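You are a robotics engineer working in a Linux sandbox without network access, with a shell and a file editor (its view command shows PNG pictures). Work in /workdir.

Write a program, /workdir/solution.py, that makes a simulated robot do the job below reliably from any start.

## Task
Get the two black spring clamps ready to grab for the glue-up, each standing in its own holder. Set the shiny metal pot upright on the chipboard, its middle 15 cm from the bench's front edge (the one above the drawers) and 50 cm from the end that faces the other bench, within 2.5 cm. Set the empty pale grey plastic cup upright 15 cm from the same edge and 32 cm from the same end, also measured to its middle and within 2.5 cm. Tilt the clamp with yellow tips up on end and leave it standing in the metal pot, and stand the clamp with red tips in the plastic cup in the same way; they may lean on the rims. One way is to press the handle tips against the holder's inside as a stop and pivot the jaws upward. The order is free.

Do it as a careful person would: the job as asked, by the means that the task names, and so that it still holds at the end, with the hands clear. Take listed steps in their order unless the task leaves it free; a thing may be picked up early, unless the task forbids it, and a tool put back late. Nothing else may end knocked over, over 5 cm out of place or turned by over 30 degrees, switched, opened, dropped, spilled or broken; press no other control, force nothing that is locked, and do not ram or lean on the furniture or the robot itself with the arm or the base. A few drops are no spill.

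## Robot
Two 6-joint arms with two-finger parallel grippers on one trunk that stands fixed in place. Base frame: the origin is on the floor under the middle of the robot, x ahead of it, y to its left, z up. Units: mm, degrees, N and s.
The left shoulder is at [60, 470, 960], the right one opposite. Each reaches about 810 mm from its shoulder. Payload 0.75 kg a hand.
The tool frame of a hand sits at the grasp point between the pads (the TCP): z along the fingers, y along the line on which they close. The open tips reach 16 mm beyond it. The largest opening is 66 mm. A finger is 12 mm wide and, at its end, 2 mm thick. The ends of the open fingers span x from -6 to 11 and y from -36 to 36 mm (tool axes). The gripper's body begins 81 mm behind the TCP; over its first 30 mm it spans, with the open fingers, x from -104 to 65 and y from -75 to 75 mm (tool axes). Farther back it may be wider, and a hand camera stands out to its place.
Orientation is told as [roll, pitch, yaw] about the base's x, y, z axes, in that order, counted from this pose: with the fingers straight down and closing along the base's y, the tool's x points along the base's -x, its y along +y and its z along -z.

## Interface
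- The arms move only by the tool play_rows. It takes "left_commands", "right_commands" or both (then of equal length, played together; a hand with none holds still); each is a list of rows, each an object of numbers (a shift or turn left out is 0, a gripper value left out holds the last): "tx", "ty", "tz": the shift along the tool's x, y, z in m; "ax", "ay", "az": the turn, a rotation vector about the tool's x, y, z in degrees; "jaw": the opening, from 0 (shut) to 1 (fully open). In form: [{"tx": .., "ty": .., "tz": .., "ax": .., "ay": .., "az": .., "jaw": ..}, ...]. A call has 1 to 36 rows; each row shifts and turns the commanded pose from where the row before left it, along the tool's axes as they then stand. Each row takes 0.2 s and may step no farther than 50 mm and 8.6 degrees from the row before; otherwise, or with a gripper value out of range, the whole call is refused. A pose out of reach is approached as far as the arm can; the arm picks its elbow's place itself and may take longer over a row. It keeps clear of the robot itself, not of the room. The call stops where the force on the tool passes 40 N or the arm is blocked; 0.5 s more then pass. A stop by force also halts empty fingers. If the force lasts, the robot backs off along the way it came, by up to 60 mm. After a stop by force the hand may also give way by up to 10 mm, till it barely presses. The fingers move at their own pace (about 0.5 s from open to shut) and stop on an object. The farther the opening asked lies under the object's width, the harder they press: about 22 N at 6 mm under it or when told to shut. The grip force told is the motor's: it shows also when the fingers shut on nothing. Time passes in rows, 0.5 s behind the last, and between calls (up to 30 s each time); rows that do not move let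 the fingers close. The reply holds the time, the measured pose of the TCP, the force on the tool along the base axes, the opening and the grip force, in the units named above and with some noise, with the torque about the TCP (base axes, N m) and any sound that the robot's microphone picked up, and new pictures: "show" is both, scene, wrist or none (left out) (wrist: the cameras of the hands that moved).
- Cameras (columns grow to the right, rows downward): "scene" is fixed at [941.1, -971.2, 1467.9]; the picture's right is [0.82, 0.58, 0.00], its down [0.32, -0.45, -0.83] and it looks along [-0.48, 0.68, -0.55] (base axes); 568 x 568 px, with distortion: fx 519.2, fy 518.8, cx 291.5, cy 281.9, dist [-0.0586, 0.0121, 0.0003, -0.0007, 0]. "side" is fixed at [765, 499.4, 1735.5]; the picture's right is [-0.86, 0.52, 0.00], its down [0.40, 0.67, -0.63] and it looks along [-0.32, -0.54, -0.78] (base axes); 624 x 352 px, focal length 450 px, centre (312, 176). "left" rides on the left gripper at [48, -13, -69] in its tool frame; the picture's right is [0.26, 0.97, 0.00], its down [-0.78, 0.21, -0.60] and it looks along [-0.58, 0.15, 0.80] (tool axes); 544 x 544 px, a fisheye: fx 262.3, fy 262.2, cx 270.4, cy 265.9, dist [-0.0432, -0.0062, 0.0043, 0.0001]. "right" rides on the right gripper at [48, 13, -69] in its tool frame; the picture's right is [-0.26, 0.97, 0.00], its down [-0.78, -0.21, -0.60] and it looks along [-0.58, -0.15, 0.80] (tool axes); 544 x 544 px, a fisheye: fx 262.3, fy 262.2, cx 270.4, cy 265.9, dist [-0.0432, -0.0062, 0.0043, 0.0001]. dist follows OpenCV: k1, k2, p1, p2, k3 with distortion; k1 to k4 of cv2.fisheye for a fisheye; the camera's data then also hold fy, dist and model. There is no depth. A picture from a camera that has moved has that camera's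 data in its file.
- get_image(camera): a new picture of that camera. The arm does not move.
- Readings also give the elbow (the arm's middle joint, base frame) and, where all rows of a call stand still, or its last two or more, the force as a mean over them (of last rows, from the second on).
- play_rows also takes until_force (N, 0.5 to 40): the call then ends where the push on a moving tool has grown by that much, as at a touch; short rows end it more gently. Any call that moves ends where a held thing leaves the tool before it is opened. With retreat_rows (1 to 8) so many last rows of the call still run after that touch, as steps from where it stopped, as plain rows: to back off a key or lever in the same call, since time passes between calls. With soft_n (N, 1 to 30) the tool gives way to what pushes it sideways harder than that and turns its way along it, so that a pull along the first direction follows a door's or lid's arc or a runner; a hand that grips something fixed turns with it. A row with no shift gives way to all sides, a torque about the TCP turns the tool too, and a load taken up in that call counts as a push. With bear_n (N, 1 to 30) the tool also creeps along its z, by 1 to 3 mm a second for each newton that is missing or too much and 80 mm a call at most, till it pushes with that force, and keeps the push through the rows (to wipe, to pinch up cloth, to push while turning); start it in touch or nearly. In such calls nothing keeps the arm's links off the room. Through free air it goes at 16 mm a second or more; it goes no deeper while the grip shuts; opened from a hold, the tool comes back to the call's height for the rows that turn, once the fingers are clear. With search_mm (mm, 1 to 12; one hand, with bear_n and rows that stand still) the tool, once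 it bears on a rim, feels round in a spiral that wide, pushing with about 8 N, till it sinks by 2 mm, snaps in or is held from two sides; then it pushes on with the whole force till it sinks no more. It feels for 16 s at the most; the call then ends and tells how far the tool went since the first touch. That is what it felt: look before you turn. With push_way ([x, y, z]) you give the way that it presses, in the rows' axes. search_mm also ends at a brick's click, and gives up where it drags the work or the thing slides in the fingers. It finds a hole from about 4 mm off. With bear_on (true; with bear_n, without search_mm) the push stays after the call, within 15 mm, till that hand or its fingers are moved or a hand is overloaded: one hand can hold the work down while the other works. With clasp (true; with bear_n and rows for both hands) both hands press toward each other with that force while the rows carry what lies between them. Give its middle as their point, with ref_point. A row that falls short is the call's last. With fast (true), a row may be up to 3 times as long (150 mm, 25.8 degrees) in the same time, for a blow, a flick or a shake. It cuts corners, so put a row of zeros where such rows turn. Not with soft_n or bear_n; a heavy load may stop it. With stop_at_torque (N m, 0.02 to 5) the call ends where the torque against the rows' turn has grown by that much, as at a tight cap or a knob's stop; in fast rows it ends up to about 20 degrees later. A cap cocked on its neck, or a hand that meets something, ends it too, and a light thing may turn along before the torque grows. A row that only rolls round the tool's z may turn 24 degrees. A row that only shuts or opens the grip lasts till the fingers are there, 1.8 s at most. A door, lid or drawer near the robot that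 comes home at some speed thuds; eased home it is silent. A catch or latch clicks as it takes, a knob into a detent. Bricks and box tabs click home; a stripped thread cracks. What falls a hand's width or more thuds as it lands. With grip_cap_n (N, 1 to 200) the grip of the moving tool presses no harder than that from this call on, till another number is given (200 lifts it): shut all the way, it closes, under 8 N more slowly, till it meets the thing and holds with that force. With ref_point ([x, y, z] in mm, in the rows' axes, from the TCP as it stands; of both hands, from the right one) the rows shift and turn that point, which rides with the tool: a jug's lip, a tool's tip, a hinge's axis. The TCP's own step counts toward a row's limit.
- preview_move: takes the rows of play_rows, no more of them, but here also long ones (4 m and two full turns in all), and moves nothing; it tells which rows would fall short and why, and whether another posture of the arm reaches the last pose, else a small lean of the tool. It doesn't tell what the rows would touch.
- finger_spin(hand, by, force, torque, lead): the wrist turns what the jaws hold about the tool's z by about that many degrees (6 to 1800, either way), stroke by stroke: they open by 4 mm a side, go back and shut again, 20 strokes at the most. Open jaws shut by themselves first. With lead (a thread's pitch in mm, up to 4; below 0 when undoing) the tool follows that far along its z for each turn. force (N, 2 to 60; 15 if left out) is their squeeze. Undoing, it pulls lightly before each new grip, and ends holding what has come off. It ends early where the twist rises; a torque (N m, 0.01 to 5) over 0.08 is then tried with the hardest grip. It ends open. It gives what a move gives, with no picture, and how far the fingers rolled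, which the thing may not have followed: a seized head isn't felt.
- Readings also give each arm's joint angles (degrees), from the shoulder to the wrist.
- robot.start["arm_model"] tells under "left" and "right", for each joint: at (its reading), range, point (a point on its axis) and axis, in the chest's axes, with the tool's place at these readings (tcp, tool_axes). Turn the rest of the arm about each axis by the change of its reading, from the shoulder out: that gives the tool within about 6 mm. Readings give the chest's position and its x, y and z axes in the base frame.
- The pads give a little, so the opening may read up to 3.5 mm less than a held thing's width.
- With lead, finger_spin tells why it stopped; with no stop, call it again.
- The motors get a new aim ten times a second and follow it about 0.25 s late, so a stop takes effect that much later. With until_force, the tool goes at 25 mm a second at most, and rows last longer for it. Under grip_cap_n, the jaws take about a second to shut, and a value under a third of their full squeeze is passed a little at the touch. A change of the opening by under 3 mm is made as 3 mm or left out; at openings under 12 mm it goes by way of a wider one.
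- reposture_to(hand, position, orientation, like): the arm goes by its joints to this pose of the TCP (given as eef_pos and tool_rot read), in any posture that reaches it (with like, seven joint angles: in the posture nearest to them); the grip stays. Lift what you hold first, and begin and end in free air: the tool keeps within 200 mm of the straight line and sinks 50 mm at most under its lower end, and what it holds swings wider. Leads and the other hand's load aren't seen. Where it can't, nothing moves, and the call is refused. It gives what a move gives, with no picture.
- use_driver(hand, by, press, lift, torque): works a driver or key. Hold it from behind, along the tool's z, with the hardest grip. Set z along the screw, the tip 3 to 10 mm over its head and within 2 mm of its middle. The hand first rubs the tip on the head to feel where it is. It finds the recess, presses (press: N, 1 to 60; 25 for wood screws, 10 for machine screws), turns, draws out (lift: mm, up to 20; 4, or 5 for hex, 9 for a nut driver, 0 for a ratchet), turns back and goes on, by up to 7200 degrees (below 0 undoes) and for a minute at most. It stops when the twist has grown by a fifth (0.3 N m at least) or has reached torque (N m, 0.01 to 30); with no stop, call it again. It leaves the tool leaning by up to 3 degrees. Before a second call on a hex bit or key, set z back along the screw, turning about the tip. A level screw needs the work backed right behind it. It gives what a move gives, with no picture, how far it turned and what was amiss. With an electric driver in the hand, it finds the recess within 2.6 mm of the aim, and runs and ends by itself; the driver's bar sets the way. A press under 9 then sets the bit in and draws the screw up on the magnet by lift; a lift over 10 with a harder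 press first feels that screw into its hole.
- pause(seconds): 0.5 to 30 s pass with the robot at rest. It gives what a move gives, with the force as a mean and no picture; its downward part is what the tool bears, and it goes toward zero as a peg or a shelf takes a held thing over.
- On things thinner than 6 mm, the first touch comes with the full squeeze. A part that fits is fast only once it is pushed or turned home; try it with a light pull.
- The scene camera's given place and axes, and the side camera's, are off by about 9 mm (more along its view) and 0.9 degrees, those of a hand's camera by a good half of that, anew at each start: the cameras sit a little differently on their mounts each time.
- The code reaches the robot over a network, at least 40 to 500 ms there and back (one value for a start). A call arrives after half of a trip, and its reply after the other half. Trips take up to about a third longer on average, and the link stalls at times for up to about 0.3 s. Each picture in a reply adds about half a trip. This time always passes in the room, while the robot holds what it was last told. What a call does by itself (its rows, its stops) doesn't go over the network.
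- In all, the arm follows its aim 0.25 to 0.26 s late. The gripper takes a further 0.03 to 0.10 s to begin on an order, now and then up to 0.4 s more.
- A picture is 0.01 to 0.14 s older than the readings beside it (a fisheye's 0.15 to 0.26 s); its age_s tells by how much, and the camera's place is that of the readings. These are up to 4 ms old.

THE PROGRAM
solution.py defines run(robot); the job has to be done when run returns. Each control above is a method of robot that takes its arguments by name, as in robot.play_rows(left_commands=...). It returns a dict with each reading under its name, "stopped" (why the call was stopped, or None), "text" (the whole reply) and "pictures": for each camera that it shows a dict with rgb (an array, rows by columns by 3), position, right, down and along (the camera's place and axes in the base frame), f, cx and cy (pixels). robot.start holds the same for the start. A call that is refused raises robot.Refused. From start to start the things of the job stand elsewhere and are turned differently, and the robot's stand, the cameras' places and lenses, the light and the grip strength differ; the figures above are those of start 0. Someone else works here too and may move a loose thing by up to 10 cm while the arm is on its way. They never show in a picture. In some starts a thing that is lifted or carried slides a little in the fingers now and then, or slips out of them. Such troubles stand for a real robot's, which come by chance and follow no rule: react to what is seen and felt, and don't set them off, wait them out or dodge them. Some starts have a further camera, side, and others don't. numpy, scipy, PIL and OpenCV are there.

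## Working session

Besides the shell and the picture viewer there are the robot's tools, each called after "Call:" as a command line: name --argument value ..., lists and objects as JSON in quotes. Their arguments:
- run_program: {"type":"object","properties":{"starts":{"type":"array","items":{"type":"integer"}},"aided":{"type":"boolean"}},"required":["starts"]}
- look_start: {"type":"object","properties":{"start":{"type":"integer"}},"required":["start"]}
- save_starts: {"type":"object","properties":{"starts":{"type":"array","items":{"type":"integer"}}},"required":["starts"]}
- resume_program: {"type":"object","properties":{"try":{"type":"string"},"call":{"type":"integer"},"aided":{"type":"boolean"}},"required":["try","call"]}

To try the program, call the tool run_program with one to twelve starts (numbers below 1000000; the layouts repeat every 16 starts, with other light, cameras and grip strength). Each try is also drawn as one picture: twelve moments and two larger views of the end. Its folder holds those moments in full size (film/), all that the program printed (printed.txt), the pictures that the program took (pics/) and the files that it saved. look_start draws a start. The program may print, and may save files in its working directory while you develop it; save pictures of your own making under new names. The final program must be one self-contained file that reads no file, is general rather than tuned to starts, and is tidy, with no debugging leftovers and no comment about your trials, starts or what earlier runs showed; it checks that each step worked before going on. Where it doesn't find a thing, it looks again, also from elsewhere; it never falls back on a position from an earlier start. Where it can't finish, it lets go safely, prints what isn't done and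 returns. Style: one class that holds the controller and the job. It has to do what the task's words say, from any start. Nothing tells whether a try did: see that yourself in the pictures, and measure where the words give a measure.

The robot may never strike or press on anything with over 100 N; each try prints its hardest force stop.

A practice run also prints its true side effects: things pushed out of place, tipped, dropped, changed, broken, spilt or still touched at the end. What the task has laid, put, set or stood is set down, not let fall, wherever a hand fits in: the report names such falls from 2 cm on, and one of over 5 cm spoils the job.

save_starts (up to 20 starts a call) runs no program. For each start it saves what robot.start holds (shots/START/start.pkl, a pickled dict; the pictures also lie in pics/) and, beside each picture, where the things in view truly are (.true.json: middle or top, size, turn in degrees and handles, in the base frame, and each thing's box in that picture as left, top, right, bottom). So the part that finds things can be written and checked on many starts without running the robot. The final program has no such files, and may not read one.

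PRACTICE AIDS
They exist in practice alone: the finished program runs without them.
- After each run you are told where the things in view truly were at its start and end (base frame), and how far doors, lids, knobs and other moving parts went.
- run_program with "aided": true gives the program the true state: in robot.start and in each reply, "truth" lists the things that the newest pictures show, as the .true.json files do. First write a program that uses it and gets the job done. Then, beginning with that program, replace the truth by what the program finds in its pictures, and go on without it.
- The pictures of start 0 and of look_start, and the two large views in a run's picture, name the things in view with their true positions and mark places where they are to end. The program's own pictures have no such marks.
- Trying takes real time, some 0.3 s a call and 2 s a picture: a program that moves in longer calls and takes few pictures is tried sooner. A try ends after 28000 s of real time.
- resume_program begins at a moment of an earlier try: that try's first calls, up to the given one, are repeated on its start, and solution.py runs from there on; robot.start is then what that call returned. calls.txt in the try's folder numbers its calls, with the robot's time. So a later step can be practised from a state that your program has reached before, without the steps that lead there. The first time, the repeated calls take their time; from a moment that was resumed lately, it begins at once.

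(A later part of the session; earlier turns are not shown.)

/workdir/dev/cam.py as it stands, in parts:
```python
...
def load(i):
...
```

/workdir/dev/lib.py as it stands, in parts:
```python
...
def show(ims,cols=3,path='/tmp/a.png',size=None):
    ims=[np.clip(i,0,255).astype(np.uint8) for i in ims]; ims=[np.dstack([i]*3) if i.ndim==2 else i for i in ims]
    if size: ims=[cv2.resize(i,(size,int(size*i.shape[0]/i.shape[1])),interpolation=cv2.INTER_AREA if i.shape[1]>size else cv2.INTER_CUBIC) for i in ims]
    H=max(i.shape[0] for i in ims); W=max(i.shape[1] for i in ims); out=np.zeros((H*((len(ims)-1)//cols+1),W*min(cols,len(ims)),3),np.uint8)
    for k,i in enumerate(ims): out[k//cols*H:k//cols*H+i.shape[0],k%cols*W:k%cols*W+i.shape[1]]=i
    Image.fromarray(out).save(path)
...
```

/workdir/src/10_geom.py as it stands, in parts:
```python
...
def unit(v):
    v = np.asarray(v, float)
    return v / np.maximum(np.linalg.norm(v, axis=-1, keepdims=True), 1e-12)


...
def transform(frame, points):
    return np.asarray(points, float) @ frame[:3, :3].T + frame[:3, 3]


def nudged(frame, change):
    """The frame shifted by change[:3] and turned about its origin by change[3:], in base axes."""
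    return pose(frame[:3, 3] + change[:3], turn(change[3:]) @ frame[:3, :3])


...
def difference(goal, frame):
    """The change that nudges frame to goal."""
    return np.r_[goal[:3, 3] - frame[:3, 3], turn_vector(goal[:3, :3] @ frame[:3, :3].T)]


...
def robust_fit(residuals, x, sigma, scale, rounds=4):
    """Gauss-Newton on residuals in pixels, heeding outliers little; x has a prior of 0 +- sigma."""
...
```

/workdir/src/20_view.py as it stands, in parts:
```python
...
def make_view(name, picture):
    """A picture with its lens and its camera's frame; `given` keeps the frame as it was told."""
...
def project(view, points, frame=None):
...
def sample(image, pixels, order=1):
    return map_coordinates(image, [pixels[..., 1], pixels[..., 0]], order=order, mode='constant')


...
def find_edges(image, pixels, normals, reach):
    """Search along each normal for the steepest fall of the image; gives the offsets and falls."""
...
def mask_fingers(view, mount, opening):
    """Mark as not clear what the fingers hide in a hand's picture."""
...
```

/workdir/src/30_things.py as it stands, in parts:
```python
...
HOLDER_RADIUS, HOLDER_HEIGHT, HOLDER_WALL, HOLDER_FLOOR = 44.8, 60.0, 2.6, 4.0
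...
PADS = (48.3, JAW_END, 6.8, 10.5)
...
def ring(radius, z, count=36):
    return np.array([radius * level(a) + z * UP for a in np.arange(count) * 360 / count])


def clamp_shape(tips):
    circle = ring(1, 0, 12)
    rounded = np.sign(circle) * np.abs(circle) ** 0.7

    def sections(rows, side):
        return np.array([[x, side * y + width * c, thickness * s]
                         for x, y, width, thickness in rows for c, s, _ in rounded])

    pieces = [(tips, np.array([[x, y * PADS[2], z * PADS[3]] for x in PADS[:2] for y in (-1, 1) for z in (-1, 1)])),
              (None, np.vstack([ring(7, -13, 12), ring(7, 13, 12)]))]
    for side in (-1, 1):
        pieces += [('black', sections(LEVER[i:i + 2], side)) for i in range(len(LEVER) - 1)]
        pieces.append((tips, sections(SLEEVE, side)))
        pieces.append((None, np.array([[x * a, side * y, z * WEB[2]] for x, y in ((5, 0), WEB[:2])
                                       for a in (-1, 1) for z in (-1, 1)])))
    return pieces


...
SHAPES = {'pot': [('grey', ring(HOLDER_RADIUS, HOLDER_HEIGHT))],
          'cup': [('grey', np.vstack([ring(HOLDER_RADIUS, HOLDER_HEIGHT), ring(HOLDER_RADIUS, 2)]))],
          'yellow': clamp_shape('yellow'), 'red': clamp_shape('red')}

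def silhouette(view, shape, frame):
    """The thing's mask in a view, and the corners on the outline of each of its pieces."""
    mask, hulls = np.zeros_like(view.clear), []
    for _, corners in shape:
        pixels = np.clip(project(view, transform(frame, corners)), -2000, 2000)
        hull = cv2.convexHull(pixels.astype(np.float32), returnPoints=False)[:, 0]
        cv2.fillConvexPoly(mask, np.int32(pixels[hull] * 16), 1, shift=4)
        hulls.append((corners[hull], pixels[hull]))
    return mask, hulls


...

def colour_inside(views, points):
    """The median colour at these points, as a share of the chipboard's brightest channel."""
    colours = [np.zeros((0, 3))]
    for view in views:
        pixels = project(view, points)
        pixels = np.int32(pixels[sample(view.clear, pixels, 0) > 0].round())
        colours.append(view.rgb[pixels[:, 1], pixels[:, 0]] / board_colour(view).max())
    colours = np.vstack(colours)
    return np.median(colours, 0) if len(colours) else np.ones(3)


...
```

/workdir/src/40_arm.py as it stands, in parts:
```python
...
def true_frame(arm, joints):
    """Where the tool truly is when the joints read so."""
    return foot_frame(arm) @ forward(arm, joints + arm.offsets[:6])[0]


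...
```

View /tmp/a.png

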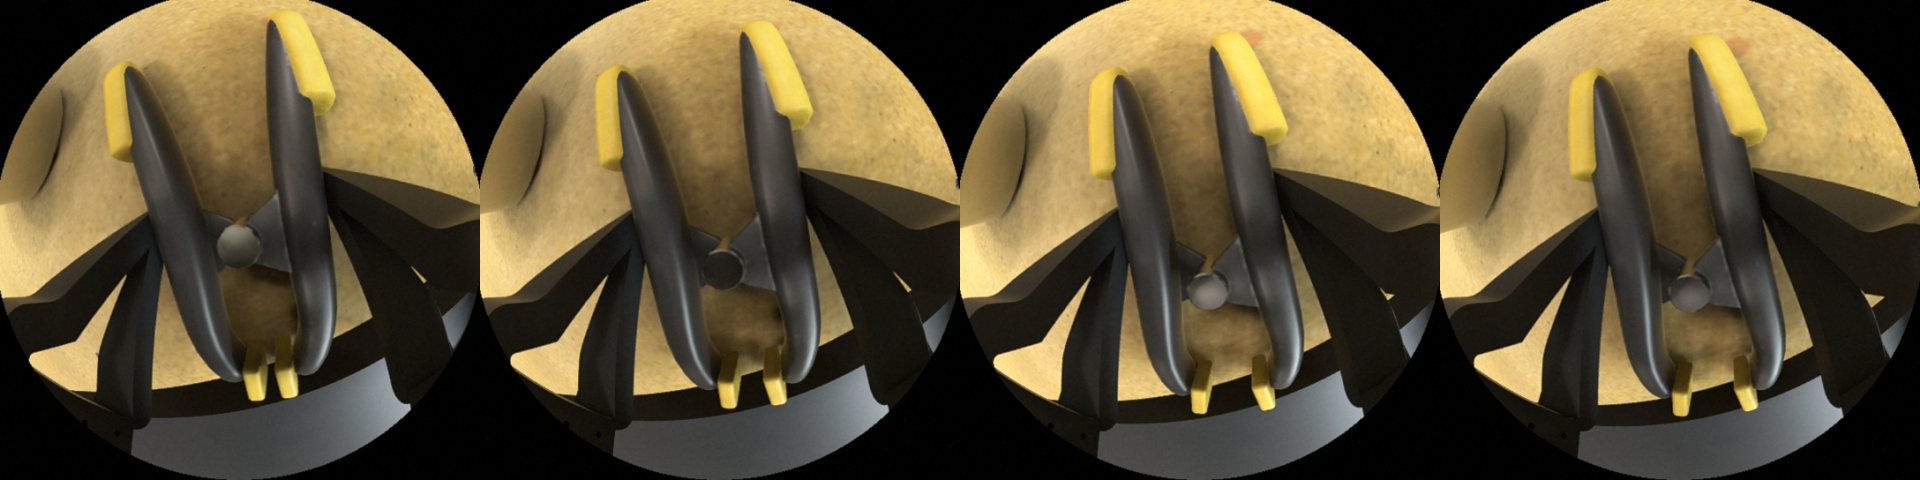

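```bash
cd /workdir && cp -r src /tmp/src_bak1 && python - <<'E'
p='src/30_things.py'; s=open(p).read()
a=s.index("    pieces = [(tips, np.array([[x, y * PADS[2]"); b=s.index("        pieces += [('black'")
s=s[:a]+'''    pieces = [(None, np.vstack([ring(7, -13, 12), ring(7, 13, 12)]))]
    for side in (-1, 1):
        pieces.append((tips, np.array([[x, side * y, z * PADS[3]]
                                       for x in PADS[:2] for y in (0.1, PADS[2]) for z in (-1, 1)])))
'''+s[b:]
a=s.index("def silhouette"); b=s.index("def colour_inside")
s=s[:a]+'''def make_thing(name, frame, squeeze=0.0, share=0.0, marks=0):
    """squeeze is the angle by which a clamp's handles are pressed together. marks counts the points
    of the outline that were in view when it was fitted, and share tells how many were borne out."""
    return SimpleNamespace(name=name, frame=frame, squeeze=squeeze, share=share, marks=marks)


def squeezed(points, angle):
    x, y, z = np.transpose(points)
    half = np.radians(angle / 2) * np.sign(y)
    return np.stack([x * np.cos(half) - y * np.sin(half), x * np.sin(half) + y * np.cos(half), z], -1)


def placed(thing, points):
    """Where these points of the thing's shape are in the base frame."""
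    return transform(thing.frame, squeezed(points, thing.squeeze))


def silhouette(view, thing):
    """The thing's mask in a view, and the corners on the outline of each of its pieces."""
    mask, hulls = np.zeros_like(view.clear), []
    for _, corners in SHAPES[thing.name]:
        pixels = np.clip(project(view, placed(thing, corners)), -2000, 2000)
        hull = cv2.convexHull(pixels.astype(np.float32), returnPoints=False)[:, 0]
        cv2.fillConvexPoly(mask, np.int32(pixels[hull] * 16), 1, shift=4)
        hulls.append((corners[hull], pixels[hull]))
    return mask, hulls


def mask_thing(view, thing):
    """Mark as not clear what a thing hides in a view."""
    view.clear[cv2.dilate(silhouette(view, thing)[0], np.ones((9, 9), np.uint8)) > 0] = 0


def outline(view, thing, holder):
    """Points on the thing's visible outline (own frame), their outward normals and their looks."""
    mask, hulls = silhouette(view, thing)
    points, normals, looks = [np.zeros((0, 3))], [np.zeros((0, 2))], []
    for (look, _), (corners, pixels) in zip(SHAPES[thing.name], hulls):
        if look is None:
            continue
        sides = np.roll(pixels, -1, 0) - pixels
        ends = np.r_[0, np.cumsum(np.linalg.norm(sides, axis=1))]
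        place = np.interp(np.arange(1, ends[-1], 4), ends, np.arange(len(ends)))
        index = place.astype(int)
        points.append(corners[index] + (place - index)[:, None] * (np.roll(corners, -1, 0) - corners)[index])
        normals.append(unit(sides[index])[:, ::-1] * [1, -1])
        looks += [look] * len(index)
    points, normals, looks = np.vstack(points), np.vstack(normals), np.array(looks)
    pixels = project(view, placed(thing, points))
    seen = sample(mask, pixels + 2.5 * normals, 0) == 0
    for offset in (-3, 3):
        seen &= sample(view.clear, pixels + offset * normals, 0) > 0
    if holder is not None:
        seen &= ~behind_wall(view, placed(thing, points), holder)
    return points[seen], normals[seen], looks[seen]


def behind_wall(view, points, holder):
    """Which points in an upright holder its wall hides."""
    rim = holder.frame[:3, 3] + HOLDER_HEIGHT * UP
    rays = view.frame[:3, 3] - points
    crossing = points + rays * (rim[2] - points[:, 2:]) / rays[:, 2:]
    return (points[:, 2] < rim[2]) & (np.linalg.norm(crossing - rim, axis=1) > HOLDER_RADIUS - 5)


def fit_shape(views, guess, sigma, reaches=(10, 6, 4, 2.5), holder=None):
    """Fit a thing to its outline in the views; it may stand in a holder.

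    sigma tells how far it may be off the guess: three shifts, three turns and the squeeze."""
    def changed(change):
        return make_thing(guess.name, nudged(guess.frame, change[:6]), guess.squeeze + change[6])

    x = np.zeros(7)
    for reach in reaches:
        thing, marks = changed(x), []
        for view in views:
            points, normals, looks = outline(view, thing, holder)
            pixels = project(view, placed(thing, points))
            offsets, falls = np.zeros((2, len(points)))
            for look in set(looks):
                these = looks == look
                offsets[these], falls[these] = find_edges(view.looks[look], pixels[these], normals[these], reach)
            marks.append((view, points, pixels + offsets[:, None] * normals, normals, falls > 7))

        def misses(change):
            moved = changed(change)
            return np.concatenate([((project(view, placed(moved, points)) - edges) * normals).sum(1) * found
                                   for view, points, edges, normals, found in marks])

        x = robust_fit(misses, x, sigma, 0.7 * reach, rounds=3)
    agrees = np.concatenate([mark[-1] for mark in marks]) & (np.abs(misses(x)) < 1.5)
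    thing = changed(x)
    thing.share, thing.marks = agrees.sum() / max(len(agrees), 50), len(agrees)
    return thing


'''+s[b:]
open(p,'w').write(s)
E
cat > /tmp/t1.py <<'E'
import sys; sys.path.insert(0,'dev')
from lib import *
J=pickle.load(open('runs/009_start4/job.pkl','rb')); arm=J['arms']['right']
ims=[]
for run,idx in(('012_start4',None),('011_start4',[1,9,13])):
    L=pickle.load(open(f'runs/{run}/log.pkl','rb'))
    E=[e for e in L[1:] if 'right' in e.get('pictures',{})]
    for k,e in enumerate(E[1:] if idx is None else [E[i] for i in (0,2,4)]):
        v=make_view('right',e['pictures']['right']); mask_fingers(v,arm.mount,e['right_grip_width'])
        tool=true_frame(arm,np.array(e['right_joint angles'])[JOINTS]); v.frame=tool@arm.mount
        G=J['G'].copy()
        if idx is None: G[0,3]-=[12,20,24,24][k]
        g=make_thing('yellow',tool@np.linalg.inv(G),14 if idx is None else 0)
        t=time.time(); th=fit_shape([v],g,[5,5,5,6,6,6,8],(24,16,10,6,4,2.5)); print(difference(th.frame,g.frame).round(1),round(th.squeeze,1),round(th.share,2),th.marks,time.time()-t)
        im=v.rgb*(0.6+0.4*v.clear[...,None]); p,n,l=outline(v,th,None)
        for q in project(v,placed(th,p)): cv2.circle(im,tuple(int(c) for c in q.round()),1,(0,255,0),-1)
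        ims.append(im)
show(ims,4,size=480)
E
export OMP_NUM_THREADS=1 OPENBLAS_NUM_THREADS=1; python /tmp/t1.py
```

```text
[-2.6  1.1 -0.2 -1.5  0.7 -0.4] 6.1 0.7 489 0.03919792175292969
[-1.8  1.  -0.8 -1.9  1.3 -0.8] 13.1 0.69 489 0.03815627098083496
[-5.1  2.3 -1.6 -1.7  1.3 -1.4] 21.7 0.72 478 0.03723335266113281
[-5.6  2.  -1.3 -0.2  1.4 -1. ] 22.0 0.72 481 0.0364680290222168
[-0.  -0.2 -1.1  0.2 -0.1  2.6] 0.0 0.79 425 0.03540396690368652
[ 0.2 -0.4 -0.7  0.2  0.6  2.3] 0.1 0.77 431 0.03502178192138672
[ 0.2 -0.4 -0.7  0.2  0.6  2.5] 0.1 0.75 436 0.03529953956604004
```

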